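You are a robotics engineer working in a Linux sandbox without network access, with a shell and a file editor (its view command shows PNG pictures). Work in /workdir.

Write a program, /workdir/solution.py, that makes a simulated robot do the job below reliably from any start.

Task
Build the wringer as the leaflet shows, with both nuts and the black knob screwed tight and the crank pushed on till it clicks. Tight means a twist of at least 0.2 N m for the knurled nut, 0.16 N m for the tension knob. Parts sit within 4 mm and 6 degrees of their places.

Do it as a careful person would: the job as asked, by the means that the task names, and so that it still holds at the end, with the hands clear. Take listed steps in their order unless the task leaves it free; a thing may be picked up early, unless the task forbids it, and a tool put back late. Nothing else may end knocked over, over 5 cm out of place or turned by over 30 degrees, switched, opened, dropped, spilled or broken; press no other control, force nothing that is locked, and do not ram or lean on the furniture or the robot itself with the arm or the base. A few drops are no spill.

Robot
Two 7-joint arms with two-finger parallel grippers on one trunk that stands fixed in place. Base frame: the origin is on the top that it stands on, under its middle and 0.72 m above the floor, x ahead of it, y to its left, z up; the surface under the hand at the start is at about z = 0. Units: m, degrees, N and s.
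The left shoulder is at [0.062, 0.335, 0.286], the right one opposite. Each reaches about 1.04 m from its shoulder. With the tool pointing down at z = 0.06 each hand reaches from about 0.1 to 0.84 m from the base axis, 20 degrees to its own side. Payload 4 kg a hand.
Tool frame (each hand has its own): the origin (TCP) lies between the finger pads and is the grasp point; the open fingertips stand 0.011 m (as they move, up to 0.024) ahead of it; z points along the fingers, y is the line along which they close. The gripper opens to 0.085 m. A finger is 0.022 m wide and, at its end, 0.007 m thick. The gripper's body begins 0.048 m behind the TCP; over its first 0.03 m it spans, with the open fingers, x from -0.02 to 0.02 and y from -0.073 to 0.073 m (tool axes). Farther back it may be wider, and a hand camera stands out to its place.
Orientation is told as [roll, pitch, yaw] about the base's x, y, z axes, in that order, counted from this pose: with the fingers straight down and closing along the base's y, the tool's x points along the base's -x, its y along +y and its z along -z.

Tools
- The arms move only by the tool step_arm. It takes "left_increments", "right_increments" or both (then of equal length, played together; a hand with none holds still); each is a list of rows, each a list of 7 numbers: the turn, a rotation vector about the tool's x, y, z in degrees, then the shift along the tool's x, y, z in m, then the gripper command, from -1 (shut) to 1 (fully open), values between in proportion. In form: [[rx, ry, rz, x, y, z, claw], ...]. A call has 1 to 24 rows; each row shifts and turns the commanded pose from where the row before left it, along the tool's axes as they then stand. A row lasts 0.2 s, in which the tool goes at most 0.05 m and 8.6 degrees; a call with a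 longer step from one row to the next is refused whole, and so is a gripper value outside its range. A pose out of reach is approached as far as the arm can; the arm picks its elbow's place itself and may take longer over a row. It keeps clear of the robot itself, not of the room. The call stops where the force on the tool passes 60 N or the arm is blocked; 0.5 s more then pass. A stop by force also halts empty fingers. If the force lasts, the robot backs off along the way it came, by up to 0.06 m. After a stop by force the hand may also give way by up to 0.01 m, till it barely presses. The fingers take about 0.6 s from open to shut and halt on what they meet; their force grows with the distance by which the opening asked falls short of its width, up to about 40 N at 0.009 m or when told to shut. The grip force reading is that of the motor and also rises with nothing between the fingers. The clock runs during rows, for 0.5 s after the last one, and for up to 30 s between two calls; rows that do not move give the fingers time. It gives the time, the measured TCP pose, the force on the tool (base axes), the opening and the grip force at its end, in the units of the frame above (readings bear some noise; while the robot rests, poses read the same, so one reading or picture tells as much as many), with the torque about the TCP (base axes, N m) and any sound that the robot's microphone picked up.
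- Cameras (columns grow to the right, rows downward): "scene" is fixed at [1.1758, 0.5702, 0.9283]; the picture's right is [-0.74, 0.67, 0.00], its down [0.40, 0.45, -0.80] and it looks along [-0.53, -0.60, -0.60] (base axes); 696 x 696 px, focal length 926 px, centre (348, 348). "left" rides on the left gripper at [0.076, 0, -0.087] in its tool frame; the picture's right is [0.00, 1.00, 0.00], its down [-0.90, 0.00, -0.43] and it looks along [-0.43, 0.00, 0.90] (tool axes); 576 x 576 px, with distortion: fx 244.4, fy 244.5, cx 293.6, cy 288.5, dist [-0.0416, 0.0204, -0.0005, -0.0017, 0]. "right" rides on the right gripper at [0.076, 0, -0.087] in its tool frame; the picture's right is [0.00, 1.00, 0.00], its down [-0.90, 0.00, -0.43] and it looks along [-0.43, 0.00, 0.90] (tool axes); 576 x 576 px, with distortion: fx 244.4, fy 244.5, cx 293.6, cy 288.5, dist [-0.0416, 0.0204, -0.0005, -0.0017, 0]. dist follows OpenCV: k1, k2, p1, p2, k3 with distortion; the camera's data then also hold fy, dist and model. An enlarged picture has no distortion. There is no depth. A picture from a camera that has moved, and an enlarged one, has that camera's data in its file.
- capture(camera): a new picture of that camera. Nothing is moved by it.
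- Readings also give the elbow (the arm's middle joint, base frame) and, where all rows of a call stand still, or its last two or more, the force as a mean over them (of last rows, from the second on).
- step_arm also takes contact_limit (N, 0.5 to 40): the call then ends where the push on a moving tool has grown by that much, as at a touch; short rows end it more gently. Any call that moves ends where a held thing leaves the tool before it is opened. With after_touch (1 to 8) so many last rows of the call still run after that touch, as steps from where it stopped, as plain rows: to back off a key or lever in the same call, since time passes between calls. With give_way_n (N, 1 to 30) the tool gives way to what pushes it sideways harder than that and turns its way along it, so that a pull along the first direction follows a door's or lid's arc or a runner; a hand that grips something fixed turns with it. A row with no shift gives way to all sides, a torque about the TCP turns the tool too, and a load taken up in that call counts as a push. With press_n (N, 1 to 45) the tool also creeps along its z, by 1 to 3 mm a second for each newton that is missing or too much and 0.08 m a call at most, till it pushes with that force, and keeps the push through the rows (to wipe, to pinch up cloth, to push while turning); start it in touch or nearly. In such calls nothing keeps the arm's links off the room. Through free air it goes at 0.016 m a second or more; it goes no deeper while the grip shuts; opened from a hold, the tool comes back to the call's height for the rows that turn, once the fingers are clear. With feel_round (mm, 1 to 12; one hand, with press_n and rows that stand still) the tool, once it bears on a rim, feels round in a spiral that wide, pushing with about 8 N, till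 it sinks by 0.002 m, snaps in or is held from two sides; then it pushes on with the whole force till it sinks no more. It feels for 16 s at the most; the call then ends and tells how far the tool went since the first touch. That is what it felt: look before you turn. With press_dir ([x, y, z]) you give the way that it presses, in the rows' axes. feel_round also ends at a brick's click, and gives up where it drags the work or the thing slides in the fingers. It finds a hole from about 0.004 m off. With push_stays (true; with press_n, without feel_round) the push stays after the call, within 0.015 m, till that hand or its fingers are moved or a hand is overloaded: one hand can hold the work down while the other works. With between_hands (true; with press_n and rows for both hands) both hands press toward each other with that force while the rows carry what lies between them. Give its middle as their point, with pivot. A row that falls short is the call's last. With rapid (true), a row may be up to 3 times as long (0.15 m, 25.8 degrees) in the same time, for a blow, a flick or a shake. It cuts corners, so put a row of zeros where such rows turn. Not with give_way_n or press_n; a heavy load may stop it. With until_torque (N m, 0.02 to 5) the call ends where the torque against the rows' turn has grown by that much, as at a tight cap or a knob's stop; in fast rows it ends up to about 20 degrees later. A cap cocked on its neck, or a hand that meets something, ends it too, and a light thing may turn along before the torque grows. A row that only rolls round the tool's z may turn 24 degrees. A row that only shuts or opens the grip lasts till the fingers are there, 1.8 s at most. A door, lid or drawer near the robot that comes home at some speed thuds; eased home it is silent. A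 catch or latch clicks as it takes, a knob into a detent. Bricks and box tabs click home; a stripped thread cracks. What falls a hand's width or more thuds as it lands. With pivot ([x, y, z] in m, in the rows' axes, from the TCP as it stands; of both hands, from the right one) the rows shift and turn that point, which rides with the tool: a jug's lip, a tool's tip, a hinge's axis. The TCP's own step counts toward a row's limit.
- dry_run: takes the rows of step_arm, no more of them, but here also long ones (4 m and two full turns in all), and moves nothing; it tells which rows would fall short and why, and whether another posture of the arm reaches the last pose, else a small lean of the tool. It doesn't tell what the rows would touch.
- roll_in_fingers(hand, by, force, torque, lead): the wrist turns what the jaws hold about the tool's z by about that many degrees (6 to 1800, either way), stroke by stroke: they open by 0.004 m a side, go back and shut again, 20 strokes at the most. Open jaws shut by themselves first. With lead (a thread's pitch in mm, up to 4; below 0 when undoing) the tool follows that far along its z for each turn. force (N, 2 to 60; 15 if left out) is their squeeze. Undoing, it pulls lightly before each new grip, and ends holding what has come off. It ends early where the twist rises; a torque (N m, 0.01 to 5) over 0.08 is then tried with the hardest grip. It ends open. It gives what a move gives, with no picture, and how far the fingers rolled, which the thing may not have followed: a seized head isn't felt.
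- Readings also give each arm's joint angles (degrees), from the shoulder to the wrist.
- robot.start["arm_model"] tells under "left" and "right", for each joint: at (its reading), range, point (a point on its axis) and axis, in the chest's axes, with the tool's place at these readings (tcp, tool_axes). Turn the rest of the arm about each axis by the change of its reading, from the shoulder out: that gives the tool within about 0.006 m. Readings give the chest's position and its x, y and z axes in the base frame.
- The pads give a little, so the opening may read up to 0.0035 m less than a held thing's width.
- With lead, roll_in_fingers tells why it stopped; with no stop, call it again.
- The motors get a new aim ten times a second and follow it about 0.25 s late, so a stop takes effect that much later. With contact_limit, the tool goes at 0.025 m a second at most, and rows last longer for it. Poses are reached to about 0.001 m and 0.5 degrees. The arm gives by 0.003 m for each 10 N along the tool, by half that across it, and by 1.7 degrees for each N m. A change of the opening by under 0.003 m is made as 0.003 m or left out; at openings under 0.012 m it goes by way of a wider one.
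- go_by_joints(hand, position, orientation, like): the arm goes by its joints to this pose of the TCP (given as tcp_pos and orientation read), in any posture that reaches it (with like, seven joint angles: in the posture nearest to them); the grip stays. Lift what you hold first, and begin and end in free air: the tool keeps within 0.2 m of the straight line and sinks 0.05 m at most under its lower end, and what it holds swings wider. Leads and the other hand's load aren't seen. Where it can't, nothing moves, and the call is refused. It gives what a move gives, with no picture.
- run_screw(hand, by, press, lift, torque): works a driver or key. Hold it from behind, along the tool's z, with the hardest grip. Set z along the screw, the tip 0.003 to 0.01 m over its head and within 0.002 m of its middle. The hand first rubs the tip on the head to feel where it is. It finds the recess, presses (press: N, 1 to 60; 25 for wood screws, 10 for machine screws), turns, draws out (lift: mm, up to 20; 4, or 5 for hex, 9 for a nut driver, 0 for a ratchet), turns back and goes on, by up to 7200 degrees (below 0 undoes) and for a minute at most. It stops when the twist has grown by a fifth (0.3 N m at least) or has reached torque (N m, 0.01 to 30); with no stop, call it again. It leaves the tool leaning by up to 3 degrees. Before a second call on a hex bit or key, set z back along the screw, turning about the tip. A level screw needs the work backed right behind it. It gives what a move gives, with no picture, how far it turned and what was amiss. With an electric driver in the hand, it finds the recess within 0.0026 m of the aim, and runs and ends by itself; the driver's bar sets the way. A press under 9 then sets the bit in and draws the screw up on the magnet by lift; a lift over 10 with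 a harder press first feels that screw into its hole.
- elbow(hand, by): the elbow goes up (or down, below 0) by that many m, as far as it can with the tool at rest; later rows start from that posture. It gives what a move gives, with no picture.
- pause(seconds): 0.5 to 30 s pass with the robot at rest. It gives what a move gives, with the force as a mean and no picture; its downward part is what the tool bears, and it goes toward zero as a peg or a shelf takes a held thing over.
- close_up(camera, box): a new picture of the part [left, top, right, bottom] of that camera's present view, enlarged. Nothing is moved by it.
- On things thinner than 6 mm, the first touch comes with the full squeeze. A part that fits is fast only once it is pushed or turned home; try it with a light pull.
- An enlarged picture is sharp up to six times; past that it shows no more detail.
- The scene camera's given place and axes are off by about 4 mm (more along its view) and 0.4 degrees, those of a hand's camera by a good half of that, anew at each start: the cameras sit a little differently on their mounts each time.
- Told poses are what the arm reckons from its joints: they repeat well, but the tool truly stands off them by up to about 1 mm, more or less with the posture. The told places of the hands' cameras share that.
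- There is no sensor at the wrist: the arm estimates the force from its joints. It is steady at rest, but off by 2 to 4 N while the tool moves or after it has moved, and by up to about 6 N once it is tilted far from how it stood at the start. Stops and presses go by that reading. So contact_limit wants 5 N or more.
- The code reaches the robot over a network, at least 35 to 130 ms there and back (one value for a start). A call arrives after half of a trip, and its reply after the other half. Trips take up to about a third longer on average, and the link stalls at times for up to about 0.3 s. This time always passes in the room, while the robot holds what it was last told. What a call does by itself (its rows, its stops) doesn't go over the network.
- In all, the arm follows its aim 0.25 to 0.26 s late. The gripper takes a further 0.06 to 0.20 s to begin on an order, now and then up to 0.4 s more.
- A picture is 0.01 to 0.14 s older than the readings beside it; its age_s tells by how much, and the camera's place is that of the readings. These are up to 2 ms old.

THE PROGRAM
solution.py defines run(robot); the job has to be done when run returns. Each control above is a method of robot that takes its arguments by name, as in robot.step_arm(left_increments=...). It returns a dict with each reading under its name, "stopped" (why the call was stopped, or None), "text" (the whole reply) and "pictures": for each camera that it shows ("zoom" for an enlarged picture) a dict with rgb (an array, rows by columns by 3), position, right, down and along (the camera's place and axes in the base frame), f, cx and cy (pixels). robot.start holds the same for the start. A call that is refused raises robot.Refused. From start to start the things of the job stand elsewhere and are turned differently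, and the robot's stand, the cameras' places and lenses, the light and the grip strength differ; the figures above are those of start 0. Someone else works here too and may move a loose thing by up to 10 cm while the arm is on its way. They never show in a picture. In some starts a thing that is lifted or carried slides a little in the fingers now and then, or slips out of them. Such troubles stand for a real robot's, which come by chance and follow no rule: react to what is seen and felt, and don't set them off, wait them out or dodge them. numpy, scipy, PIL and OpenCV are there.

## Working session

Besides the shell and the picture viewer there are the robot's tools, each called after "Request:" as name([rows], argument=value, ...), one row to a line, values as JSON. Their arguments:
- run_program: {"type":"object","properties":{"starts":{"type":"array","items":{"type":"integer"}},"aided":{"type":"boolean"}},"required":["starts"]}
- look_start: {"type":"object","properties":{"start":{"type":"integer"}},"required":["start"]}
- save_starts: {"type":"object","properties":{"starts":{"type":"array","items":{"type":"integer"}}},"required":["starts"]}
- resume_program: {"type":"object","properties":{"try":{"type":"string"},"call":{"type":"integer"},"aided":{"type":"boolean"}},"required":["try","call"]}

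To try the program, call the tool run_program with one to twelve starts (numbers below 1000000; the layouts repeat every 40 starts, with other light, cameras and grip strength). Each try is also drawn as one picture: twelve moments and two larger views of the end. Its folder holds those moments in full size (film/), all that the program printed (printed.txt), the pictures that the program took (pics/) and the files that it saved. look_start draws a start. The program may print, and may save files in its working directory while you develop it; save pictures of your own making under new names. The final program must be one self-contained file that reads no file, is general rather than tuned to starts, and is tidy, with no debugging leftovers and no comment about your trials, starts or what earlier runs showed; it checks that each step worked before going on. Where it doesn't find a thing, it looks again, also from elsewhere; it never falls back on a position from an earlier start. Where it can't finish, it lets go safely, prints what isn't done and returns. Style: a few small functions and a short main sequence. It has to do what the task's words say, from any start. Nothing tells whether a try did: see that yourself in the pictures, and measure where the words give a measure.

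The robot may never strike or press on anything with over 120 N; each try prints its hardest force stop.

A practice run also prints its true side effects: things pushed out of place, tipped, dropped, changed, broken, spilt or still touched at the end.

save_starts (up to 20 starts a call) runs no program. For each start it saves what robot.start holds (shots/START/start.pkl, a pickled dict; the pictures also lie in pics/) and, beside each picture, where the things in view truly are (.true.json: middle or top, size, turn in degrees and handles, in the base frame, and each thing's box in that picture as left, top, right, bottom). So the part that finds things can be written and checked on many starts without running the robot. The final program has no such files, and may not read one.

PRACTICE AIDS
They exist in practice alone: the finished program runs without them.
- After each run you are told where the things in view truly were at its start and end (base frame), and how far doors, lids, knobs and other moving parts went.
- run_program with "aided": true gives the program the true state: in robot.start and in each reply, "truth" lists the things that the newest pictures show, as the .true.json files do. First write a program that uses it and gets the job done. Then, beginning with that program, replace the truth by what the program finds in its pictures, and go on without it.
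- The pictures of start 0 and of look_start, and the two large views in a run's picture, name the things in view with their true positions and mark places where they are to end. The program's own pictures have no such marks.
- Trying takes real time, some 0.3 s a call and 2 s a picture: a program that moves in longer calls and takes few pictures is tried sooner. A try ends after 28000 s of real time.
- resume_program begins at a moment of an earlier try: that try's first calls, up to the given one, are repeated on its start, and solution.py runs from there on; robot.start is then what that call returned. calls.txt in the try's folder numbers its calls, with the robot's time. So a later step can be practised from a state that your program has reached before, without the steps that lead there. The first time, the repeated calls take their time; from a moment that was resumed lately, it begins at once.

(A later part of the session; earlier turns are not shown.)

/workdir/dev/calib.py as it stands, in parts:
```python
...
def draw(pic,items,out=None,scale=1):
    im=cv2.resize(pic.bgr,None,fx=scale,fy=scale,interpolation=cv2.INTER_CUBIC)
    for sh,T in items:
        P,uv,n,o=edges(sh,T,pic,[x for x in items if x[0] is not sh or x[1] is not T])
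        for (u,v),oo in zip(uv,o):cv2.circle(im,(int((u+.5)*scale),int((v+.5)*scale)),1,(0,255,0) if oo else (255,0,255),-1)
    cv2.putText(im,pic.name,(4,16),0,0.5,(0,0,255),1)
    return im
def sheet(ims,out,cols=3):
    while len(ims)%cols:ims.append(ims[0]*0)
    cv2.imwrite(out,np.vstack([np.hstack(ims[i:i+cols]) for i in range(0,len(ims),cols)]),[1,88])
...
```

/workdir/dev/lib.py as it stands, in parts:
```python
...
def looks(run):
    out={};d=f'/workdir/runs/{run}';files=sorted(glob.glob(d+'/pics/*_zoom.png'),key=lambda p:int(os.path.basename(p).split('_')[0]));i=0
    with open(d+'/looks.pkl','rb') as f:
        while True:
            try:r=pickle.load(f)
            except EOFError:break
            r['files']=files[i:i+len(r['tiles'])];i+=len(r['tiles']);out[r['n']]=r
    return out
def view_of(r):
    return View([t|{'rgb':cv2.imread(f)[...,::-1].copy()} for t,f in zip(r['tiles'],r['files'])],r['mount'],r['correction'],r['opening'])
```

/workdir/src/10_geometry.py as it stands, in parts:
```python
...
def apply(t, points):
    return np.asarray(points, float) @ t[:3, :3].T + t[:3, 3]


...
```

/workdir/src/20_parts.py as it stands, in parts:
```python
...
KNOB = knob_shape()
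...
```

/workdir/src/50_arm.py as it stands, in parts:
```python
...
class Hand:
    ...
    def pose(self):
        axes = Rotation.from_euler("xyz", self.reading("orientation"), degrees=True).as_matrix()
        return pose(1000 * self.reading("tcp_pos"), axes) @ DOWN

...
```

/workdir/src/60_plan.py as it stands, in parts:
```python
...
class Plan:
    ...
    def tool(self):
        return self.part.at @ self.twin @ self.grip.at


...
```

Request:
run_program(starts=[0,2,12,19,25,29,30,34,1,4], aided=true)

```text
start 0: the program ran to its end; ended at 1658 s after 700 calls; force stops 0; side effects: none; picture: runs/020_start0/film.png
truly, at the start (base frame, m): drip pan middle [0.379, 0.106, 0.02], turned -2.0 degrees; drive roller middle [0.491, -0.321, 0.03], turned 180.0 degrees; pressure roller middle [0.564, -0.33, 0.03], turned 180.0 degrees; bearing fork middle [0.4, -0.115, 0.039], turned 90.0 degrees; pressure block middle [0.48, -0.12, 0.032], turned 90.0 degrees; rubber buffer middle [0.578, -0.148, 0.017], turned 39.0 degrees; bearing fork middle [0.341, -0.119, 0.039], turned -105.0 degrees; pressure block middle [0.353, -0.065, 0.032], turned 17.0 degrees; rubber buffer middle [0.542, -0.078, 0.017], turned -110.0 degrees; pressure bar middle [0.435, -0.545, 0.021], turned 180.0 degrees; bridge plate middle [0.468, -0.776, 0.015], turned -177.0 degrees; feed board middle [0.435, -0.623, 0.021], turned 180.0 degrees; knurled nut middle [0.541, 0.113, 0.013], turned -2.0 degrees; knurled nut middle [0.607, -0.069, 0.009], turned 33.0 degrees; tension knob middle [0.53, 0.032, 0.027], turned 97.0 degrees; crank middle [0.311, -0.044, 0.049], turned -180.0 degrees
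truly, at the end (base frame, m): drip pan middle [0.35, -0.332, 0.037], turned -90.0 degrees; drive roller middle [0.349, -0.324, 0.094], turned 0.0 degrees; pressure roller middle [0.35, -0.333, 0.135], turned 0.0 degrees; bearing fork middle [0.349, -0.457, 0.109], turned 90.0 degrees; pressure block middle [0.35, -0.457, 0.164], turned 90.0 degrees; rubber buffer middle [0.35, -0.207, 0.171], turned 62.0 degrees; bearing fork middle [0.349, -0.207, 0.109], turned -90.0 degrees; pressure block middle [0.35, -0.207, 0.164], turned 90.0 degrees; rubber buffer middle [0.35, -0.457, 0.171], turned -144.0 degrees; pressure bar middle [0.351, -0.332, 0.183], turned 90.0 degrees; bridge plate middle [0.35, -0.331, 0.206], turned 90.0 degrees; feed board middle [0.411, -0.332, 0.105], turned 90.0 degrees; knurled nut middle [0.327, -0.207, 0.22], turned -168.0 degrees; knurled nut middle [0.373, -0.457, 0.22], turned -13.0 degrees; tension knob middle [0.35, -0.331, 0.212], turned 136.0 degrees; crank middle [0.349, -0.151, 0.065], turned -2.0 degrees
Trying again: the robot refused (row 1 steps farther than a row can; nothing moved).
Trying again: the buffer slipped out.
Trying again: the buffer is not in its seat.
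Trying again: the crank would not go in.

start 2: the program ran to its end; ended at 1301 s after 486 calls; force stops 0; side effects: none; picture: runs/020_start2/film.png
truly, at the start (base frame, m): drip pan middle [0.435, 0.005, 0.021], turned 180.0 degrees; drive roller middle [0.541, -0.371, 0.03], turned 180.0 degrees; pressure roller middle [0.614, -0.38, 0.03], turned 180.0 degrees; bearing fork middle [0.395, -0.194, 0.039], turned -131.0 degrees; pressure block middle [0.468, -0.168, 0.032], turned 160.0 degrees; rubber buffer middle [0.476, -0.109, 0.017], turned 21.0 degrees; bearing fork middle [0.415, -0.103, 0.039], turned 37.0 degrees; pressure block middle [0.634, -0.147, 0.032], turned 117.0 degrees; rubber buffer middle [0.656, -0.096, 0.012], turned -133.0 degrees; pressure bar middle [0.485, -0.595, 0.021], turned 180.0 degrees; bridge plate middle [0.485, -0.765, 0.024], turned 180.0 degrees; feed board middle [0.485, -0.673, 0.021], turned 180.0 degrees; knurled nut middle [0.34, -0.17, 0.017], turned -60.0 degrees; knurled nut middle [0.575, 0.007, 0.017], turned 90.0 degrees; tension knob middle [0.59, -0.066, 0.027], turned -30.0 degrees; crank middle [0.361, -0.094, 0.049], turned -180.0 degrees
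truly, at the end (base frame, m): drip pan middle [0.4, -0.38, 0.037], turned 90.0 degrees; drive roller middle [0.401, -0.373, 0.094], turned 0.0 degrees; pressure roller middle [0.4, -0.382, 0.135], turned -180.0 degrees; bearing fork middle [0.4, -0.256, 0.109], turned 90.0 degrees; pressure block middle [0.4, -0.256, 0.164], turned 90.0 degrees; rubber buffer middle [0.4, -0.506, 0.171], turned -6.0 degrees; bearing fork middle [0.4, -0.506, 0.109], turned 90.0 degrees; pressure block middle [0.4, -0.506, 0.164], turned 90.0 degrees; rubber buffer middle [0.4, -0.256, 0.171], turned -138.0 degrees; pressure bar middle [0.398, -0.382, 0.183], turned 90.0 degrees; bridge plate middle [0.4, -0.38, 0.206], turned 90.0 degrees; feed board middle [0.462, -0.381, 0.105], turned 90.0 degrees; knurled nut middle [0.377, -0.256, 0.22], turned -93.0 degrees; knurled nut middle [0.423, -0.506, 0.22], turned 4.0 degrees; tension knob middle [0.4, -0.38, 0.212], turned 29.0 degrees; crank middle [0.401, -0.2, 0.065], turned -136.0 degrees
Trying again: the fingers did not close on the part.

start 12: the program ran to its end; ended at 1433 s after 515 calls; force stops 0; side effects: none; picture: runs/020_start12/film.png
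truly, at the start (base frame, m): drip pan middle [0.435, 0.005, 0.021], turned 180.0 degrees; drive roller middle [0.541, -0.371, 0.03], turned 180.0 degrees; pressure roller middle [0.614, -0.38, 0.03], turned 180.0 degrees; bearing fork middle [0.627, -0.13, 0.039], turned -57.0 degrees; pressure block middle [0.517, -0.157, 0.032], turned -75.0 degrees; rubber buffer middle [0.436, -0.136, 0.017], turned 95.0 degrees; bearing fork middle [0.382, -0.178, 0.039], turned 151.0 degrees; pressure block middle [0.53, -0.115, 0.032], turned 90.0 degrees; rubber buffer middle [0.662, -0.186, 0.01], turned -91.0 degrees; pressure bar middle [0.485, -0.595, 0.021], turned 180.0 degrees; bridge plate middle [0.478, -0.821, 0.019], turned -164.0 degrees; feed board middle [0.485, -0.673, 0.021], turned 180.0 degrees; knurled nut middle [0.575, 0.06, 0.009], turned -76.0 degrees; knurled nut middle [0.653, -0.008, 0.012], turned -47.0 degrees; tension knob middle [0.553, -0.055, 0.036], turned 90.0 degrees; crank middle [0.361, -0.094, 0.049], turned -180.0 degrees
truly, at the end (base frame, m): drip pan middle [0.401, -0.38, 0.037], turned 90.0 degrees; drive roller middle [0.4, -0.373, 0.094], turned 180.0 degrees; pressure roller middle [0.401, -0.38, 0.135], turned 180.0 degrees; bearing fork middle [0.4, -0.506, 0.109], turned -90.0 degrees; pressure block middle [0.399, -0.505, 0.164], turned -90.0 degrees; rubber buffer middle [0.399, -0.505, 0.171], turned 70.0 degrees; bearing fork middle [0.4, -0.255, 0.109], turned 90.0 degrees; pressure block middle [0.4, -0.255, 0.164], turned 90.0 degrees; rubber buffer middle [0.399, -0.255, 0.171], turned 0.0 degrees; pressure bar middle [0.4, -0.381, 0.183], turned 90.0 degrees; bridge plate middle [0.4, -0.38, 0.206], turned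 90.0 degrees; feed board middle [0.461, -0.38, 0.105], turned 90.0 degrees; knurled nut middle [0.423, -0.505, 0.22], turned -177.0 degrees; knurled nut middle [0.377, -0.255, 0.22], turned -101.0 degrees; tension knob middle [0.4, -0.38, 0.212], turned 76.0 degrees; crank middle [0.401, -0.2, 0.065], turned -1.0 degrees

start 19: the program ran to its end; ended at 1446 s after 573 calls; force stops 0; side effects: none; picture: runs/020_start19/film.png
truly, at the start (base frame, m): drip pan middle [0.344, 0.113, 0.018], turned 178.0 degrees; drive roller middle [0.491, -0.321, 0.03], turned 180.0 degrees; pressure roller middle [0.564, -0.33, 0.03], turned 180.0 degrees; bearing fork middle [0.368, -0.078, 0.039], turned 170.0 degrees; pressure block middle [0.435, -0.092, 0.032], turned 178.0 degrees; rubber buffer middle [0.393, -0.139, 0.017], turned 95.0 degrees; bearing fork middle [0.325, -0.138, 0.039], turned 130.0 degrees; pressure block middle [0.634, -0.138, 0.011], turned -169.0 degrees; rubber buffer middle [0.535, -0.065, 0.017], turned 45.0 degrees; pressure bar middle [0.435, -0.545, 0.021], turned 180.0 degrees; bridge plate middle [0.439, -0.751, 0.022], turned 7.0 degrees; feed board middle [0.435, -0.623, 0.021], turned 180.0 degrees; knurled nut middle [0.572, 0.096, 0.017], turned -36.0 degrees; knurled nut middle [0.581, -0.033, 0.017], turned 38.0 degrees; tension knob middle [0.409, 0.03, 0.026], turned -79.0 degrees; crank middle [0.311, -0.044, 0.049], turned -180.0 degrees
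truly, at the end (base frame, m): drip pan middle [0.35, -0.33, 0.037], turned 90.0 degrees; drive roller middle [0.35, -0.323, 0.094], turned 180.0 degrees; pressure roller middle [0.351, -0.331, 0.135], turned 180.0 degrees; bearing fork middle [0.35, -0.456, 0.109], turned 90.0 degrees; pressure block middle [0.35, -0.456, 0.164], turned 90.0 degrees; rubber buffer middle [0.349, -0.206, 0.171], turned -9.0 degrees; bearing fork middle [0.35, -0.206, 0.109], turned 90.0 degrees; pressure block middle [0.35, -0.206, 0.164], turned 90.0 degrees; rubber buffer middle [0.35, -0.457, 0.171], turned -26.0 degrees; pressure bar middle [0.349, -0.331, 0.183], turned 90.0 degrees; bridge plate middle [0.35, -0.33, 0.206], turned -90.0 degrees; feed board middle [0.412, -0.331, 0.105], turned 90.0 degrees; knurled nut middle [0.373, -0.456, 0.22], turned -116.0 degrees; knurled nut middle [0.327, -0.206, 0.22], turned 21.0 degrees; tension knob middle [0.35, -0.33, 0.212], turned -179.0 degrees; crank middle [0.351, -0.15, 0.065], turned -3.0 degrees
Trying again: the fingers did not close on the part.
Trying again: the buffer is no longer where it was.
Trying again: there is no way to grip the bar.
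Trying again: the bridge slipped out.

start 25: the program ran to its end; ended at 1999 s after 1226 calls; force stops 0; side effects: none; picture: runs/020_start25/film.png
truly, at the start (base frame, m): drip pan middle [0.435, 0.105, 0.021], turned 180.0 degrees; drive roller middle [0.541, -0.271, 0.03], turned 180.0 degrees; pressure roller middle [0.614, -0.28, 0.03], turned 180.0 degrees; bearing fork middle [0.45, -0.065, 0.039], turned 90.0 degrees; pressure block middle [0.56, -0.087, 0.032], turned -70.0 degrees; rubber buffer middle [0.663, -0.066, 0.011], turned -84.0 degrees; bearing fork middle [0.365, -0.096, 0.039], turned -109.0 degrees; pressure block middle [0.507, -0.014, 0.032], turned -83.0 degrees; rubber buffer middle [0.402, -0.027, 0.017], turned 42.0 degrees; pressure bar middle [0.485, -0.495, 0.021], turned 180.0 degrees; bridge plate middle [0.485, -0.665, 0.024], turned 180.0 degrees; feed board middle [0.485, -0.573, 0.021], turned 180.0 degrees; knurled nut middle [0.511, 0.161, 0.009], turned 178.0 degrees; knurled nut middle [0.636, 0.143, 0.017], turned 1.0 degrees; tension knob middle [0.586, 0.011, 0.027], turned 80.0 degrees; crank middle [0.361, 0.006, 0.049], turned -180.0 degrees
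truly, at the end (base frame, m): drip pan middle [0.4, -0.279, 0.037], turned 90.0 degrees; drive roller middle [0.399, -0.27, 0.094], turned 180.0 degrees; pressure roller middle [0.4, -0.28, 0.135], turned 0.0 degrees; bearing fork middle [0.399, -0.405, 0.109], turned 90.0 degrees; pressure block middle [0.4, -0.405, 0.164], turned -90.0 degrees; rubber buffer middle [0.4, -0.156, 0.171], turned -116.0 degrees; bearing fork middle [0.4, -0.154, 0.109], turned 90.0 degrees; pressure block middle [0.4, -0.155, 0.164], turned -90.0 degrees; rubber buffer middle [0.401, -0.405, 0.171], turned 38.0 degrees; pressure bar middle [0.402, -0.281, 0.183], turned 90.0 degrees; bridge plate middle [0.4, -0.28, 0.206], turned 90.0 degrees; feed board middle [0.485, -0.573, 0.021], turned 180.0 degrees; knurled nut middle [0.377, -0.155, 0.22], turned 177.0 degrees; knurled nut middle [0.423, -0.405, 0.22], turned -61.0 degrees; tension knob middle [0.383, -0.284, 0.223], turned -152.0 degrees; crank middle [0.361, 0.006, 0.049], turned -180.0 degrees
Trying again: the robot refused (row 1 steps farther than a row can; nothing moved).
Trying again: the fingers did not close on the part.
Trying again: the knob is no longer where it was.
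Trying again: the knob is not in its seat.
Trying again: there is no way to grip the knob.
Trying again: there is no way to grip the knob.
Trying again: there is no way to grip the knob.
Trying again: there is no way to grip the knob.
Trying again: there is no way to grip the knob.
Trying again: there is no way to grip the knob.
Trying again: there is no way to grip the knob.
Trying again: there is no way to grip the knob.
Trying again: there is no way to grip the knob.
Stopped: the knob could not be fitted. Not done: knob, feed board, crank.

start 29: the program ran to its end; ended at 1261 s after 523 calls; force stops 0; side effects: none; picture: runs/020_start29/film.png
truly, at the start (base frame, m): drip pan middle [0.316, 0.113, 0.02], turned 79.0 degrees; drive roller middle [0.391, -0.321, 0.03], turned 180.0 degrees; pressure roller middle [0.464, -0.33, 0.03], turned 180.0 degrees; bearing fork middle [0.297, -0.134, 0.039], turned -114.0 degrees; pressure block middle [0.533, -0.138, 0.011], turned -27.0 degrees; rubber buffer middle [0.303, -0.078, 0.017], turned -95.0 degrees; bearing fork middle [0.386, -0.117, 0.039], turned -83.0 degrees; pressure block middle [0.38, -0.065, 0.032], turned 90.0 degrees; rubber buffer middle [0.466, -0.051, 0.017], turned -79.0 degrees; pressure bar middle [0.335, -0.545, 0.021], turned 180.0 degrees; bridge plate middle [0.335, -0.715, 0.024], turned 180.0 degrees; feed board middle [0.335, -0.623, 0.021], turned 180.0 degrees; knurled nut middle [0.438, 0.032, 0.017], turned 53.0 degrees; knurled nut middle [0.438, 0.097, 0.017], turned -14.0 degrees; tension knob middle [0.515, 0.099, 0.018], turned -60.0 degrees; crank middle [0.211, -0.044, 0.049], turned -180.0 degrees
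truly, at the end (base frame, m): drip pan middle [0.25, -0.329, 0.037], turned -90.0 degrees; drive roller middle [0.25, -0.321, 0.094], turned -180.0 degrees; pressure roller middle [0.251, -0.329, 0.135], turned -180.0 degrees; bearing fork middle [0.25, -0.205, 0.109], turned 90.0 degrees; pressure block middle [0.249, -0.204, 0.164], turned -90.0 degrees; rubber buffer middle [0.249, -0.204, 0.171], turned -136.0 degrees; bearing fork middle [0.25, -0.454, 0.109], turned -90.0 degrees; pressure block middle [0.249, -0.455, 0.164], turned 90.0 degrees; rubber buffer middle [0.249, -0.456, 0.171], turned -109.0 degrees; pressure bar middle [0.249, -0.33, 0.183], turned 90.0 degrees; bridge plate middle [0.249, -0.329, 0.206], turned 90.0 degrees; feed board middle [0.335, -0.623, 0.021], turned 180.0 degrees; knurled nut middle [0.227, -0.205, 0.22], turned 18.0 degrees; knurled nut middle [0.273, -0.455, 0.22], turned -118.0 degrees; tension knob middle [0.338, 0.054, 0.027], turned 60.0 degrees; crank middle [0.211, -0.044, 0.049], turned -180.0 degrees
Trying again: the right arm fell short.
Trying again: the right arm fell short.
Trying again: the right arm fell short.
Trying again: the right arm fell short.
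Trying again: the right arm fell short.
Trying again: the right arm fell short.
Trying again: the right arm fell short.
Trying again: the right arm fell short.
Trying again: the right arm fell short.
Trying again: the right arm fell short.
Trying again: the right arm fell short.
Stopped: the knob could not be fitted. Not done: knob, feed board, crank.

start 30: the program ran to its end; ended at 1393 s after 509 calls; force stops 0; side effects: none; picture: runs/020_start30/film.png
truly, at the start (base frame, m): drip pan middle [0.388, 0.136, 0.021], turned -166.0 degrees; drive roller middle [0.541, -0.271, 0.03], turned 180.0 degrees; pressure roller middle [0.614, -0.28, 0.03], turned 180.0 degrees; bearing fork middle [0.45, -0.065, 0.039], turned 90.0 degrees; pressure block middle [0.53, -0.07, 0.032], turned 90.0 degrees; rubber buffer middle [0.666, -0.05, 0.011], turned 81.0 degrees; bearing fork middle [0.461, -0.005, 0.039], turned -126.0 degrees; pressure block middle [0.594, -0.042, 0.032], turned -117.0 degrees; rubber buffer middle [0.38, -0.102, 0.017], turned 141.0 degrees; pressure bar middle [0.485, -0.495, 0.021], turned 180.0 degrees; bridge plate middle [0.466, -0.673, 0.024], turned -9.0 degrees; feed board middle [0.485, -0.573, 0.021], turned 180.0 degrees; knurled nut middle [0.443, 0.052, 0.017], turned 160.0 degrees; knurled nut middle [0.537, 0.071, 0.017], turned -106.0 degrees; tension knob middle [0.656, 0.03, 0.018], turned -163.0 degrees; crank middle [0.361, 0.006, 0.049], turned -180.0 degrees
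truly, at the end (base frame, m): drip pan middle [0.401, -0.28, 0.037], turned 90.0 degrees; drive roller middle [0.401, -0.273, 0.094], turned 180.0 degrees; pressure roller middle [0.4, -0.281, 0.135], turned 0.0 degrees; bearing fork middle [0.4, -0.406, 0.109], turned 90.0 degrees; pressure block middle [0.4, -0.406, 0.164], turned 90.0 degrees; rubber buffer middle [0.401, -0.155, 0.171], turned 73.0 degrees; bearing fork middle [0.401, -0.156, 0.109], turned -90.0 degrees; pressure block middle [0.401, -0.156, 0.164], turned -90.0 degrees; rubber buffer middle [0.4, -0.405, 0.171], turned 72.0 degrees; pressure bar middle [0.401, -0.282, 0.183], turned 90.0 degrees; bridge plate middle [0.401, -0.28, 0.206], turned -90.0 degrees; feed board middle [0.462, -0.28, 0.105], turned -90.0 degrees; knurled nut middle [0.377, -0.155, 0.22], turned 129.0 degrees; knurled nut middle [0.423, -0.405, 0.22], turned 129.0 degrees; tension knob middle [0.401, -0.28, 0.212], turned -148.0 degrees; crank middle [0.402, -0.1, 0.065], turned -1.0 degrees

start 34: the program ran to its end; ended at 1375 s after 514 calls; force stops 0; side effects: none; picture: runs/020_start34/film.png
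truly, at the start (base frame, m): drip pan middle [0.24, 0.118, 0.021], turned 6.0 degrees; drive roller middle [0.441, -0.271, 0.03], turned 180.0 degrees; pressure roller middle [0.514, -0.28, 0.03], turned 180.0 degrees; bearing fork middle [0.389, -0.08, 0.039], turned 125.0 degrees; pressure block middle [0.587, -0.011, 0.011], turned 0.0 degrees; rubber buffer middle [0.51, -0.056, 0.017], turned 91.0 degrees; bearing fork middle [0.31, -0.004, 0.039], turned -55.0 degrees; pressure block middle [0.43, -0.015, 0.032], turned 90.0 degrees; rubber buffer middle [0.479, -0.016, 0.017], turned 12.0 degrees; pressure bar middle [0.385, -0.495, 0.021], turned 180.0 degrees; bridge plate middle [0.354, -0.719, 0.017], turned 2.0 degrees; feed board middle [0.385, -0.573, 0.021], turned 180.0 degrees; knurled nut middle [0.426, 0.09, 0.017], turned -37.0 degrees; knurled nut middle [0.555, 0.105, 0.011], turned 100.0 degrees; tension knob middle [0.499, 0.23, 0.018], turned -100.0 degrees; crank middle [0.261, 0.006, 0.049], turned -180.0 degrees
truly, at the end (base frame, m): drip pan middle [0.301, -0.28, 0.037], turned -90.0 degrees; drive roller middle [0.301, -0.273, 0.094], turned 180.0 degrees; pressure roller middle [0.3, -0.282, 0.135], turned 0.0 degrees; bearing fork middle [0.3, -0.406, 0.109], turned 90.0 degrees; pressure block middle [0.3, -0.156, 0.164], turned -90.0 degrees; rubber buffer middle [0.301, -0.406, 0.171], turned 64.0 degrees; bearing fork middle [0.3, -0.156, 0.109], turned -90.0 degrees; pressure block middle [0.3, -0.406, 0.164], turned 90.0 degrees; rubber buffer middle [0.301, -0.156, 0.171], turned -19.0 degrees; pressure bar middle [0.301, -0.282, 0.183], turned 90.0 degrees; bridge plate middle [0.3, -0.28, 0.206], turned -90.0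 degrees; feed board middle [0.361, -0.281, 0.105], turned -90.0 degrees; knurled nut middle [0.323, -0.405, 0.22], turned -134.0 degrees; knurled nut middle [0.277, -0.155, 0.22], turned 132.0 degrees; tension knob middle [0.3, -0.28, 0.212], turned -136.0 degrees; crank middle [0.301, -0.1, 0.065], turned -1.0 degrees
Trying again: there is no way to grip the bridge.

start 1: the program ran to its end; ended at 1418 s after 519 calls; force stops 0; side effects: none; picture: runs/020_start1/film.png
truly, at the start (base frame, m): drip pan middle [0.335, 0.105, 0.021], turned -180.0 degrees; drive roller middle [0.441, -0.271, 0.03], turned 180.0 degrees; pressure roller middle [0.514, -0.28, 0.03], turned 180.0 degrees; bearing fork middle [0.269, -0.089, 0.039], turned -70.0 degrees; pressure block middle [0.396, -0.078, 0.032], turned -143.0 degrees; rubber buffer middle [0.543, -0.105, 0.017], turned -126.0 degrees; bearing fork middle [0.3, -0.029, 0.039], turned 7.0 degrees; pressure block middle [0.378, -0.006, 0.032], turned -120.0 degrees; rubber buffer middle [0.478, -0.03, 0.017], turned 63.0 degrees; pressure bar middle [0.385, -0.495, 0.021], turned -180.0 degrees; bridge plate middle [0.385, -0.665, 0.024], turned -180.0 degrees; feed board middle [0.385, -0.573, 0.021], turned -180.0 degrees; knurled nut middle [0.556, 0.027, 0.009], turned -6.0 degrees; knurled nut middle [0.553, 0.095, 0.011], turned 161.0 degrees; tension knob middle [0.491, 0.047, 0.027], turned 143.0 degrees; crank middle [0.261, 0.006, 0.049], turned -180.0 degrees
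truly, at the end (base frame, m): drip pan middle [0.293, -0.274, 0.037], turned 88.0 degrees; drive roller middle [0.292, -0.266, 0.094], turned 178.0 degrees; pressure roller middle [0.292, -0.275, 0.135], turned -2.0 degrees; bearing fork middle [0.288, -0.399, 0.109], turned -92.0 degrees; pressure block middle [0.296, -0.149, 0.164], turned -92.0 degrees; rubber buffer middle [0.289, -0.398, 0.171], turned -179.0 degrees; bearing fork middle [0.296, -0.149, 0.109], turned 88.0 degrees; pressure block middle [0.289, -0.399, 0.164], turned -92.0 degrees; rubber buffer middle [0.296, -0.148, 0.171], turned 33.0 degrees; pressure bar middle [0.292, -0.273, 0.183], turned 88.0 degrees; bridge plate middle [0.292, -0.274, 0.206], turned 88.0 degrees; feed board middle [0.353, -0.276, 0.105], turned -92.0 degrees; knurled nut middle [0.311, -0.399, 0.22], turned -130.0 degrees; knurled nut middle [0.273, -0.147, 0.22], turned -169.0 degrees; tension knob middle [0.292, -0.274, 0.212], turned -129.0 degrees; crank middle [0.297, -0.093, 0.065], turned -23.0 degrees

start 4: the program ran to its end; ended at 1554 s after 590 calls; force stops 0; side effects: none; picture: runs/020_start4/film.png
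truly, at the start (base frame, m): drip pan middle [0.385, 0.055, 0.021], turned 180.0 degrees; drive roller middle [0.491, -0.321, 0.03], turned 180.0 degrees; pressure roller middle [0.564, -0.33, 0.03], turned 180.0 degrees; bearing fork middle [0.348, -0.133, 0.039], turned -25.0 degrees; pressure block middle [0.402, -0.125, 0.032], turned -72.0 degrees; rubber buffer middle [0.555, -0.14, 0.017], turned 63.0 degrees; bearing fork middle [0.41, -0.064, 0.039], turned -104.0 degrees; pressure block middle [0.511, -0.067, 0.032], turned 163.0 degrees; rubber buffer middle [0.606, -0.112, 0.012], turned 89.0 degrees; pressure bar middle [0.435, -0.545, 0.021], turned 180.0 degrees; bridge plate middle [0.435, -0.715, 0.024], turned 180.0 degrees; feed board middle [0.435, -0.623, 0.021], turned 180.0 degrees; knurled nut middle [0.605, -0.052, 0.009], turned 144.0 degrees; knurled nut middle [0.558, 0.013, 0.017], turned -158.0 degrees; tension knob middle [0.593, 0.149, 0.012], turned 113.0 degrees; crank middle [0.311, -0.044, 0.049], turned -180.0 degrees
truly, at the end (base frame, m): drip pan middle [0.35, -0.331, 0.037], turned 90.0 degrees; drive roller middle [0.35, -0.323, 0.094], turned 180.0 degrees; pressure roller middle [0.349, -0.332, 0.135], turned 0.0 degrees; bearing fork middle [0.35, -0.206, 0.109], turned -90.0 degrees; pressure block middle [0.35, -0.456, 0.164], turned -90.0 degrees; rubber buffer middle [0.35, -0.456, 0.171], turned 36.0 degrees; bearing fork middle [0.349, -0.456, 0.109], turned -90.0 degrees; pressure block middle [0.351, -0.206, 0.164], turned 90.0 degrees; rubber buffer middle [0.351, -0.206, 0.171], turned 73.0 degrees; pressure bar middle [0.351, -0.332, 0.183], turned 90.0 degrees; bridge plate middle [0.35, -0.33,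 0.206], turned 90.0 degrees; feed board middle [0.411, -0.331, 0.105], turned 90.0 degrees; knurled nut middle [0.373, -0.456, 0.22], turned 113.0 degrees; knurled nut middle [0.327, -0.206, 0.22], turned -17.0 degrees; tension knob middle [0.35, -0.33, 0.212], turned 2.0 degrees; crank middle [0.35, -0.15, 0.065], turned -180.0 degrees
Trying again: the fork slipped out.
Trying again: the fork slipped out.
Trying again: the nut slipped out.
```

```bash
cd /workdir; grep -v '^   look' runs/020_start25/log.txt | sed -n '/== STEP 13/,$p' | grep -v '^  find' | cut -c1-215 | awk '/^   \[/{n++; if(!/STOP|contact_limit|press_n/)next} {print}' | head -64
```

```text
== STEP 13 knob call 465 wall 2532 cpu 70
  choose (0.2s) knob cost 12.5 seats True w 38 open 55 lean 45/45 part [588.7  33.2  26. ] [162.2  90.   64.7] goal [  0.   -0.  196.5] [ 0.  0. 60.]
    shaken 0.09->0.15/66
  inspect (2.9s) [686.2 180.8  55. ] [-176.4   38.7    5.5] err[ 92.7 238.9  10.1] tilt 141.1/90
  choose (0.3s) knob cost 27.2 seats False w 38 open 55 lean 21/30 part [686.2 180.8  55. ] [-176.4   38.7    5.5] goal [ 87.2 239.8  26.1] [176.2 -90.  123.9]
   [472] 1158.1 step_ r {'right_increments': 6, 'contact_limit': 8} p[652.4 178.7  53.1] o[-2.8, 21.1, -177.6] F[-1.2, 0.3, -0.7] w55.2 j[ 49  68  11  42   2  54 -44]   
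   [473] 1159.5 step_ r {'right_increments': 4, 'contact_limit': 8} p[655.3 180.4  42.1] o[-3.5, 21.2, -177.9] F[-0.4, 1.0, -0.8] w55.2 j[ 48  69  11  42   2  52 -44]   
  take MISHAP: the fingers did not close on the part
  choose (0.3s) knob cost 27.2 seats False w 38 open 55 lean 21/30 part [686.2 180.8  55. ] [-176.4   38.7    5.5] goal [ 87.2 239.8  26.1] [176.2 -90.  123.9]
    shaken 0.06->0.25/63
  inspect MISHAP: the knob is no longer where it was
  look_for (6.6s) 
  choose (0.1s) knob cost 12.7 seats True w 38 open 55 lean 46/45 part [581.3 -34.3  27.2] [ 96.8 -83.6 -14.6] goal [  0.   -0.  196.5] [ 0.  0. 60.]
    shaken 0.52->0.52/60
  inspect (2.9s) [575.4 -35.8  15.6] [ -22.    70.6 -109.6] err[-2.2  0.3 -4.3] tilt 72.1/90
  choose (0.1s) knob cost 8.1 seats True w 38 open 55 lean 42/30 part [575.4 -35.8  15.6] [ -22.    70.6 -109.6] goal [  0.   -0.  196.5] [   0.    0. -150.]
   [507] 1204.5 step_ r {'right_increments': 6, 'contact_limit': 8} p[580.4 -90.8  49.6] o[9.7, -41.5, 84.7] F[-0.3, -0.5, 0.2] w55.2 j[  7  56   7  83 -57  62 -57]   
   [508] 1205.8 step_ r {'right_increments': 4, 'contact_limit': 8} p[580.  -83.7  40.6] o[9.2, -41.8, 85.4] F[0.1, -0.4, 0.3] w55.2 j[  8  58   6  83 -58  61 -56]   
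  take (0.0s) held-vs-plan [0.1 0.1 0.2] [-0.   0.1  0.4]
    shaken 0.69->0.73/22
  track_frame (0.0s) 0.64/23 [ 399.4 -278.1    0. ] [ 0.  -0.  -0.1]
  sight (0.1s) held change (tool axes) [-5.7 -0.1 -0. ] [  0.9 -19.2  -0.6] seated [ 386.2 -285.2  249.7] [179.3 -49.1  29.8] err[ 0.6 -1.8 -4.3] tilt 19.4/21
   [514] 1217.9 step_ r {'right_increments': 3, 'contact_limit': 8} p[ 386.6 -285.3  288.6] o[0.9, 49.3, -149.8] F[-1.1, 0.7, -1.8] w35.7 j[ 14 -18  32 145 -62  29 100]   
    shaken 0.71->0.71/21
  track_frame (0.0s) 0.55/10 [ 399.2 -277.3    1. ] [ 0.   0.  -0.4]
  sight (0.2s) held change (tool axes) [1.4 0.  0.7] [ 1.4  6.5 -0.2] seated [ 387.4 -282.7  251.7] [178.2 -42.5  29. ] err[ 3.1 -0.4 -2.9] tilt 6.8/8
   [519] 1219.6 step_ r {'right_increments': 2, 'contact_limit': 8} p[ 387.3 -283.5  274.7] o[1.7, 42.4, -151.3] F[0.8, -0.2, -1.2] w35.7 j[  8 -16  19 142 -49  27  81]   
   [520] 1221.5 step_ r {'right_increments': 9, 'contact_limit': 8} p[ 387.8 -282.1  264.4] o[1.6, 42.4, -151.3] F[-0.3, 0.8, 0.1] w35.7 j[ 10 -14  22 144 -54  25  86] STOP stopped in row 6 (right hand): the force o
   [521] 1235.7 step_ r {'right_increments': 4, 'press_n': 12, 'feel_round': 3} p[ 387.1 -282.1  243. ] o[1.6, 41.7, -151.0] F[-0.5, -1.5, 0.3] w35.7 j[-19  -9  -1 146 -70  30 105] STOP stopped in row 4 (right hand)
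  slide_in (0.0s) SHORT -8.7 off [-0.3  0.6 -8.7]
   [523] 1239.1 step_ r {'right_increments': 5, 'contact_limit': 15} p[ 363.4 -294.5  272.7] o[1.6, 41.7, -151.0] F[0.1, 0.1, -0.5] w45.5 j[-31 -17  -4 143 -56  42  96]   
  deliver (0.4s) 
  track_frame (0.1s) 0.68/39 [ 399.1 -278.     1.2] [ 0.  -0.  -0.3]
    shaken 0.18->0.38/66
  seen_near (2.8s) knob 0.38/66 OFF 19.1 vs seat [-6.2 19.3  6.7] [41.3 22.5  9.6] err[16.3 -0.1 -2.6] tilt 46.1/65
  is_seated MISHAP: the knob is not in its seat
  look_for (3.4s) 
  choose MISHAP: there is no way to grip the knob
  look_for (38.2s) 
  choose MISHAP: there is no way to grip the knob
  look_for (27.1s) 
  choose MISHAP: there is no way to grip the knob
  look_for (53.6s) 
  choose MISHAP: there is no way to grip the knob
  look_for (21.2s) 
  choose MISHAP: there is no way to grip the knob
  look_for (25.1s) 
  choose MISHAP: there is no way to grip the knob
  look_for (23.1s) 
  choose MISHAP: there is no way to grip the knob
  look_for (20.4s) 
  choose MISHAP: there is no way to grip the knob
  look_for (50.6s) 
  choose MISHAP: there is no way to grip the knob
END wall 3827 cpu 367
```

```bash
cd /workdir && grep -v '^   look' runs/020_start29/log.txt | sed -n '/== STEP 13/,$p' | cut -c1-330 | head -42
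```

```text
== STEP 13 knob call 421 wall 1939 cpu 45
  choose (0.5s) knob cost 25.9 seats False w 38 open 55 lean 0/0 part [526.1  79.   16.4] [  56.3  -90.  -116. ] goal [109.1 369.2  25.9] [-142.6  -90.   112.7]
   [422] 1029.6 step_ r [24] p[460.3  39.1 189.3] o[-0.1, -0.1, -130.7] F[-2.1, 0.2, 0.7] w70.4 j[-122  -41 -146   75  -23   71   26]   
   [423] 1032.5 step_ r [12] p[558.4 142.4 138.5] o[-0.2, 0.2, -59.7] F[-0.4, -1.7, 0.2] w70.0 j[-131  -64 -149   32  -28   88   88]   
   [425] 1034.6 step_ r [7] p[507.  111.4 104.6] o[-0.1, -0.1, -59.6] F[-1.5, 1.6, -0.6] w70.0 j[-123  -57 -144   58  -31   73   95]   
    shaken 0.59->0.59/75
  find (1.8s) knob 0.58/74 [526.8  78.2  17. ] [-86.5  90.   33.3] err[ 0.4 -0.8 -1. ] tilt 90.0/90
  inspect (2.6s) [526.8  78.2  17. ] [  87.9  -90.  -148.1] err[ 0.4 -0.8 -1. ] tilt 90.0/90
  choose (0.5s) knob cost 25.2 seats False w 38 open 55 lean 0/0 part [526.8  78.2  17. ] [  87.9  -90.  -148.1] goal [109.1 369.2  25.9] [-142.6  -90.   112.7]
   [427] 1038.9 step_ r [1] p[508.1 111.5 104.7] o[0.3, 0.0, -60.1] F[-0.4, 1.3, -0.4] w55.2 j[-123  -57 -144   59  -32   72   95]   
   [428] 1041.7 step_ r {'right_increments': 6, 'contact_limit': 8} p[507.6 110.7  46.2] o[-0.2, -0.2, -60.1] F[-2.0, 3.7, 0.7] w55.2 j[-123  -62 -144   61  -34   67   96]   
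   [429] 1043.0 step_ r {'right_increments': 4, 'contact_limit': 8} p[507.6 112.1  35.6] o[0.2, 0.0, -60.6] F[-1.7, -0.2, 0.1] w55.2 j[-122  -62 -144   62  -35   65   96]   
   [430] 1044.0 step_ r [1] p[507.5 112.   35.8] o[0.2, 0.0, -60.6] F[-1.7, -0.3, 0.5] w34.8 j[-122  -62 -144   62  -35   65   96]   
   [431] 1045.1 step_ r [3] p[508.4 111.5  60.6] o[0.3, 0.0, -60.6] F[-1.9, -0.4, -0.4] w34.8 j[-122  -60 -143   61  -34   68   96]   
  take (0.0s) held-vs-plan [-0.9 -0.2  0.8] [ 0.2  0.  -0.3]
   [432] 1047.7 step_ r [10] p[324.9  58.1  67.7] o[-0.1, 0.3, -30.2] F[-1.8, -0.4, -0.2] w34.8 j[-108  -42 -150   99  -28   46  122]   
    shaken 0.58->0.58/33
  track_frame (0.0s) 0.00/1 [ 248.9 -330.4    0.3] [ 0.   0.  -0.1]
  sight (0.3s) held change (tool axes) [-0.8  0.6  1.5] [-0.5 -2.6 -0.5] seated [325.1  57.9  47.4] [-179.7   -2.6  149.1] err[ 1.5 -0.9 -2.6] tilt 92.3/90
   [437] 1049.2 step_ r {'right_increments': 2, 'contact_limit': 8} p[325.   57.8  54.1] o[0.2, 2.4, -31.0] F[0.5, -0.5, -0.5] w34.8 j[-111  -43 -152  100  -31   45  124]   
   [438] 1050.5 step_ r {'right_increments': 4, 'contact_limit': 8} p[325.1  58.7  44.8] o[-0.5, 2.5, -30.5] F[-2.4, -0.7, 4.0] w34.8 j[-111  -44 -152   99  -31   45  125]   
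  slide_in (0.0s) SHORT -2.6 off [-0.   0.8 -2.6]
   [439] 1051.9 step_ r [1] p[324.9  58.6  44.7] o[-0.6, 2.5, -30.5] F[-2.0, -0.3, 0.4] w46.4 j[-111  -44 -152   99  -31   45  125]   
   [440] 1054.0 step_ r {'right_increments': 5, 'contact_limit': 15} p[327.3  57.1  82.9] o[-0.5, 2.5, -30.4] F[-0.7, -0.9, -0.7] w46.4 j[-110  -41 -150   98  -29   50  123]   
   [441] 1054.8 step_ r [1] p[327.6  57.  108.2] o[-0.5, 2.5, -30.5] F[0.5, 1.0, 0.5] w46.4 j[-109  -38 -148   97  -27   54  122]   
  deliver (0.3s) 
  choose (0.1s) knob cost 13.2 seats True w 38 open 55 lean 45/45 part [358.9  39.6  23.9] [-114.8  -89.8   85.1] goal [  0.    0.  196.5] [  0.   0. 120.]
   [442] 1058.7 step_ r [12] p[287.  140.3 110.2] o[0.0, -38.0, -29.7] F[-1.1, 0.4, 0.9] w70.4 j[ -81  -55 -145   78   10   64   70]   right hand out of reach, approached as far as the arm can: row 9 (row 9: the arm would meet the robot's body; short by 0.015 m and 7.0 degrees)
   [443] 1059.8 step_ r [6] p[287.1 140.2 110.3] o[0.0, -37.9, -29.7] F[-1.1, 0.3, 1.1] w70.4 j[ -81  -55 -145   78   10   64   70]   right hand out of reach, approached as far as the arm can: row 3 (row 3: the arm would meet the robot's body; short by 0.015 m and 7.0 degrees)
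   [444] 1065.3 step_ r [24] p[ 461.4 -399.8  382.8] o[2.4, 2.1, -167.7] F[-0.4, 0.7, 0.5] w70.4 j[-143  -22 -106   79  -21   91   46]   
   [445] 1066.8 step_ r [5] p[ 477.2 -449.1  402.3] o[0.3, -0.1, 179.8] F[-0.5, -0.2, -0.7] w70.4 j[-158  -29 -107   68  -28  102   43]   
   [446] 1073.8 go_by r {} p[ 480.2 -450.   399.7] o[-0.1, 0.1, 179.8] F[-1.6, 0.3, -1.7] w70.4 j[-16  17   0  69   0  94  16]   
   [447] 1079.2 step_ r [24] p[308.3  60.  158.6] o[17.0, -34.8, -58.0] F[-0.9, -1.8, 0.6] w70.4 j[ 59  44 -35  94  56  82  12]   
   [448] 1080.5 step_ r [7] p[281.7 137.6 117.2] o[2.8, -44.0, -33.9] F[-2.9, 1.2, -0.3] w70.4 j[ 69  58 -34  76  61  92  29]   right hand out of reach, approached as far as the arm can: row 4 (row 4: the arm would meet the other arm; short by 0.017 m and 4.0 degrees)
  inspect MISHAP: the right arm fell short
  choose (0.1s) knob cost 13.2 seats True w 38 open 55 lean 45/45 part [358.9  39.6  23.9] [-114.8  -89.8   85.1] goal [  0.    0.  196.5] [  0.   0. 120.]
   [449] 1081.8 step_ r [6] p[281.6 137.9 117.9] o[3.0, -43.9, -34.1] F[-2.3, 2.0, 0.1] w70.4 j[ 69  58 -34  76  61  92  29]   right hand out of reach, approached as far as the arm can: row 3 (row 3: the arm would meet the other arm; short by 0.018 m and 3.0 degrees)
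   [450] 1082.9 step_ r [6] p[281.6 137.9 117.8] o[3.0, -43.9, -34.1] F[-2.2, 1.7, -0.1] w70.4 j[ 69  58 -34  76  61  92  29]   right hand out of reach, approached as far as the arm can: row 3 (row 3: the arm would meet the other arm; short by 0.018 m and 4.0 degrees)
   [451] 1088.3 step_ r [24] p[ 463.3 -401.7  380.2] o[2.4, 2.7, -167.8] F[-1.2, 0.3, -0.2] w70.4 j[-11  11  -2  81   2  85  21]   
   [452] 1089.8 step_ r [5] p[ 480.1 -450.   398.8] o[0.0, 0.2, -179.7] F[-1.7, 0.9, -0.2] w70.4 j[-15  17   1  70   0  93  17]   
   [453] 1090.6 go_by r {} p[ 480.1 -450.1  400.1] o[0.0, 0.3, -179.7] F[-0.8, 0.5, 0.9] w70.4 j[-15  17   2  69   0  94  17]   
   [454] 1095.9 step_ r [24] p[319.2  38.5 172.8] o[19.3, -31.5, -64.3] F[-0.9, 0.6, 1.2] w70.4 j[ 56  40 -35  96  54  80   9]   
```

```bash
cd /workdir && sed -n '/^def draw/,$p' dev/data.py; grep -n 'look #\|  find\|inspect (' runs/020_start25/log.txt | sed -n '/#7[0-9] /,/#92 /p' | cut -c1-150 | head -50
```

```text
def draw(view,items,label='',crop=None,size=None):
    im=(view.rgb[...,::-1]*255).clip(0,255).astype(np.uint8).copy();k=1;o=np.zeros(2)
    if crop is not None:
        c=view.project(crop[0]);h=int(crop[1]*view.scale(crop[0]));o=np.round(c-h);k=size/(2*h)
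        im=cv2.warpAffine(im,np.array([[k,0,(0.5-o[0])*k-0.5],[0,k,(0.5-o[1])*k-0.5]]),(size,size),flags=cv2.INTER_CUBIC)
    elif size:k=size/im.shape[1];im=cv2.resize(im,(size,size),interpolation=cv2.INTER_AREA);k=np.array([k,size/view.size[1]])
    for sh,T in items:
        P,n,ol=view.edges(sh,T,[x for x in items if x[1] is not T])
        for uv,oo in zip(view.project(P),ol):
            u,v=((uv-o+.5)*k).astype(int)
            cv2.circle(im,(int(u),int(v)),1,(0,200,0) if oo else (255,0,255),-1)
    cv2.putText(im,str(label),(4,14),0,0.45,(0,0,255),1)
    return im
def sheet(ims,out='/tmp/m.jpg',cols=4):
    ims=list(ims)
    while len(ims)%cols:ims.append(ims[0]*0)
    cv2.imwrite(out,np.vstack([np.hstack(ims[i:i+cols]) for i in range(0,len(ims),cols)]),[1,88])
538:   look #70 seen_near f=1036 calls 425..
551:   look #71 seen_near f=778 calls 436..
558:   look #72 inspect f=1451 calls 439..
560:   look #73 inspect f=1416 calls 441..
562:  inspect (0.3s) [510.8 159.8   2.3] [ -4.4 -11.8 -66.5] err[-0.3  0.5  0.7] tilt 12.6/13
571:   look #74 sight f=634 calls 448..
582:   look #75 seen_near f=1006 calls 454..
595:   look #76 seen_near f=894 calls 465..
601:   look #77 inspect f=1317 calls 467..
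603:   look #78 inspect f=1262 calls 469..
605:  find (1.2s) knob 0.49/25 [686.2 180.8  55. ] [-176.4   38.7    5.5] err[ 92.7 238.9  10.1] tilt 141.1/90
606:  inspect (2.9s) [686.2 180.8  55. ] [-176.4   38.7    5.5] err[ 92.7 238.9  10.1] tilt 141.1/90
618:   look #79 inspect f=1109 calls 478..
620:   look #80 inspect f=983 calls 480..
622:  find (0.0s) knob none
625:   look #81 look_for f=896 calls 482..
627:   look #82 look_for f=783 calls 487..
628:  find (2.0s) knob 0.28/51 [597.2 -65.4  47.2] [151.5  54.6 -59.6] err[0.4 1.3 8.5] tilt 120.6/90
630:   look #83 look_for f=552 calls 492..
632:   look #84 look_for f=658 calls 497..
633:  find (4.0s) knob 0.58/66 [581.3 -34.3  27.2] [ 96.8 -83.6 -14.6] err[-0.8  0.9 -0.1] tilt 90.8/90
638:   look #85 inspect f=1330 calls 503..
640:   look #86 inspect f=1274 calls 505..
642:  find (2.1s) knob 0.67/47 [575.4 -35.8  15.6] [ -22.    70.6 -109.6] err[-2.2  0.3 -4.3] tilt 72.1/90
643:  inspect (2.9s) [575.4 -35.8  15.6] [ -22.    70.6 -109.6] err[-2.2  0.3 -4.3] tilt 72.1/90
653:   look #87 sight f=587 calls 513..
658:   look #88 sight f=1018 calls 515..
670:   look #89 seen_near f=840 calls 525..
672:   look #90 seen_near f=561 calls 527..
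674:   look #91 seen_near f=557 calls 529..
680:   look #92 look_for f=779 calls 531..
```

```bash
cd /workdir && python3 - <<'EOF'
exec(open('/workdir/dev/lib.py').read())
L=looks('020_start25');E=lambda p,e:pose(p,Rotation.from_euler('xyz',e,degrees=True).as_matrix())
ims=[]
ph=E((686.2,180.8,55),(-176.4,38.7,5.5));good=E((581.3,-34.3,27.2),(96.8,-83.6,-14.6));bad=E((575.4,-35.8,15.6),(-22,70.6,-109.6))
ims.append(draw(view_of(L[78]),[(KNOB,ph)],'78 phantom',size=380))
c=apply(good,KNOB.middle)
for n,at in((85,good),(86,good),(86,bad)):ims.append(draw(view_of(L[n]),[(KNOB,at)],n,(c,45),380))
for n in(87,88):
    r=L[n];v=view_of(r);at=v.tool@(L[88]['load'][1]);ims.append(draw(v,[(KNOB,at)],n,(apply(at,KNOB.middle),45),380))
for n in(90,91):
    r=L[n];v=view_of(r);ims.append(draw(v,[],n,size=380))
sheet(ims)
EOF
```

```text
(no output)
```

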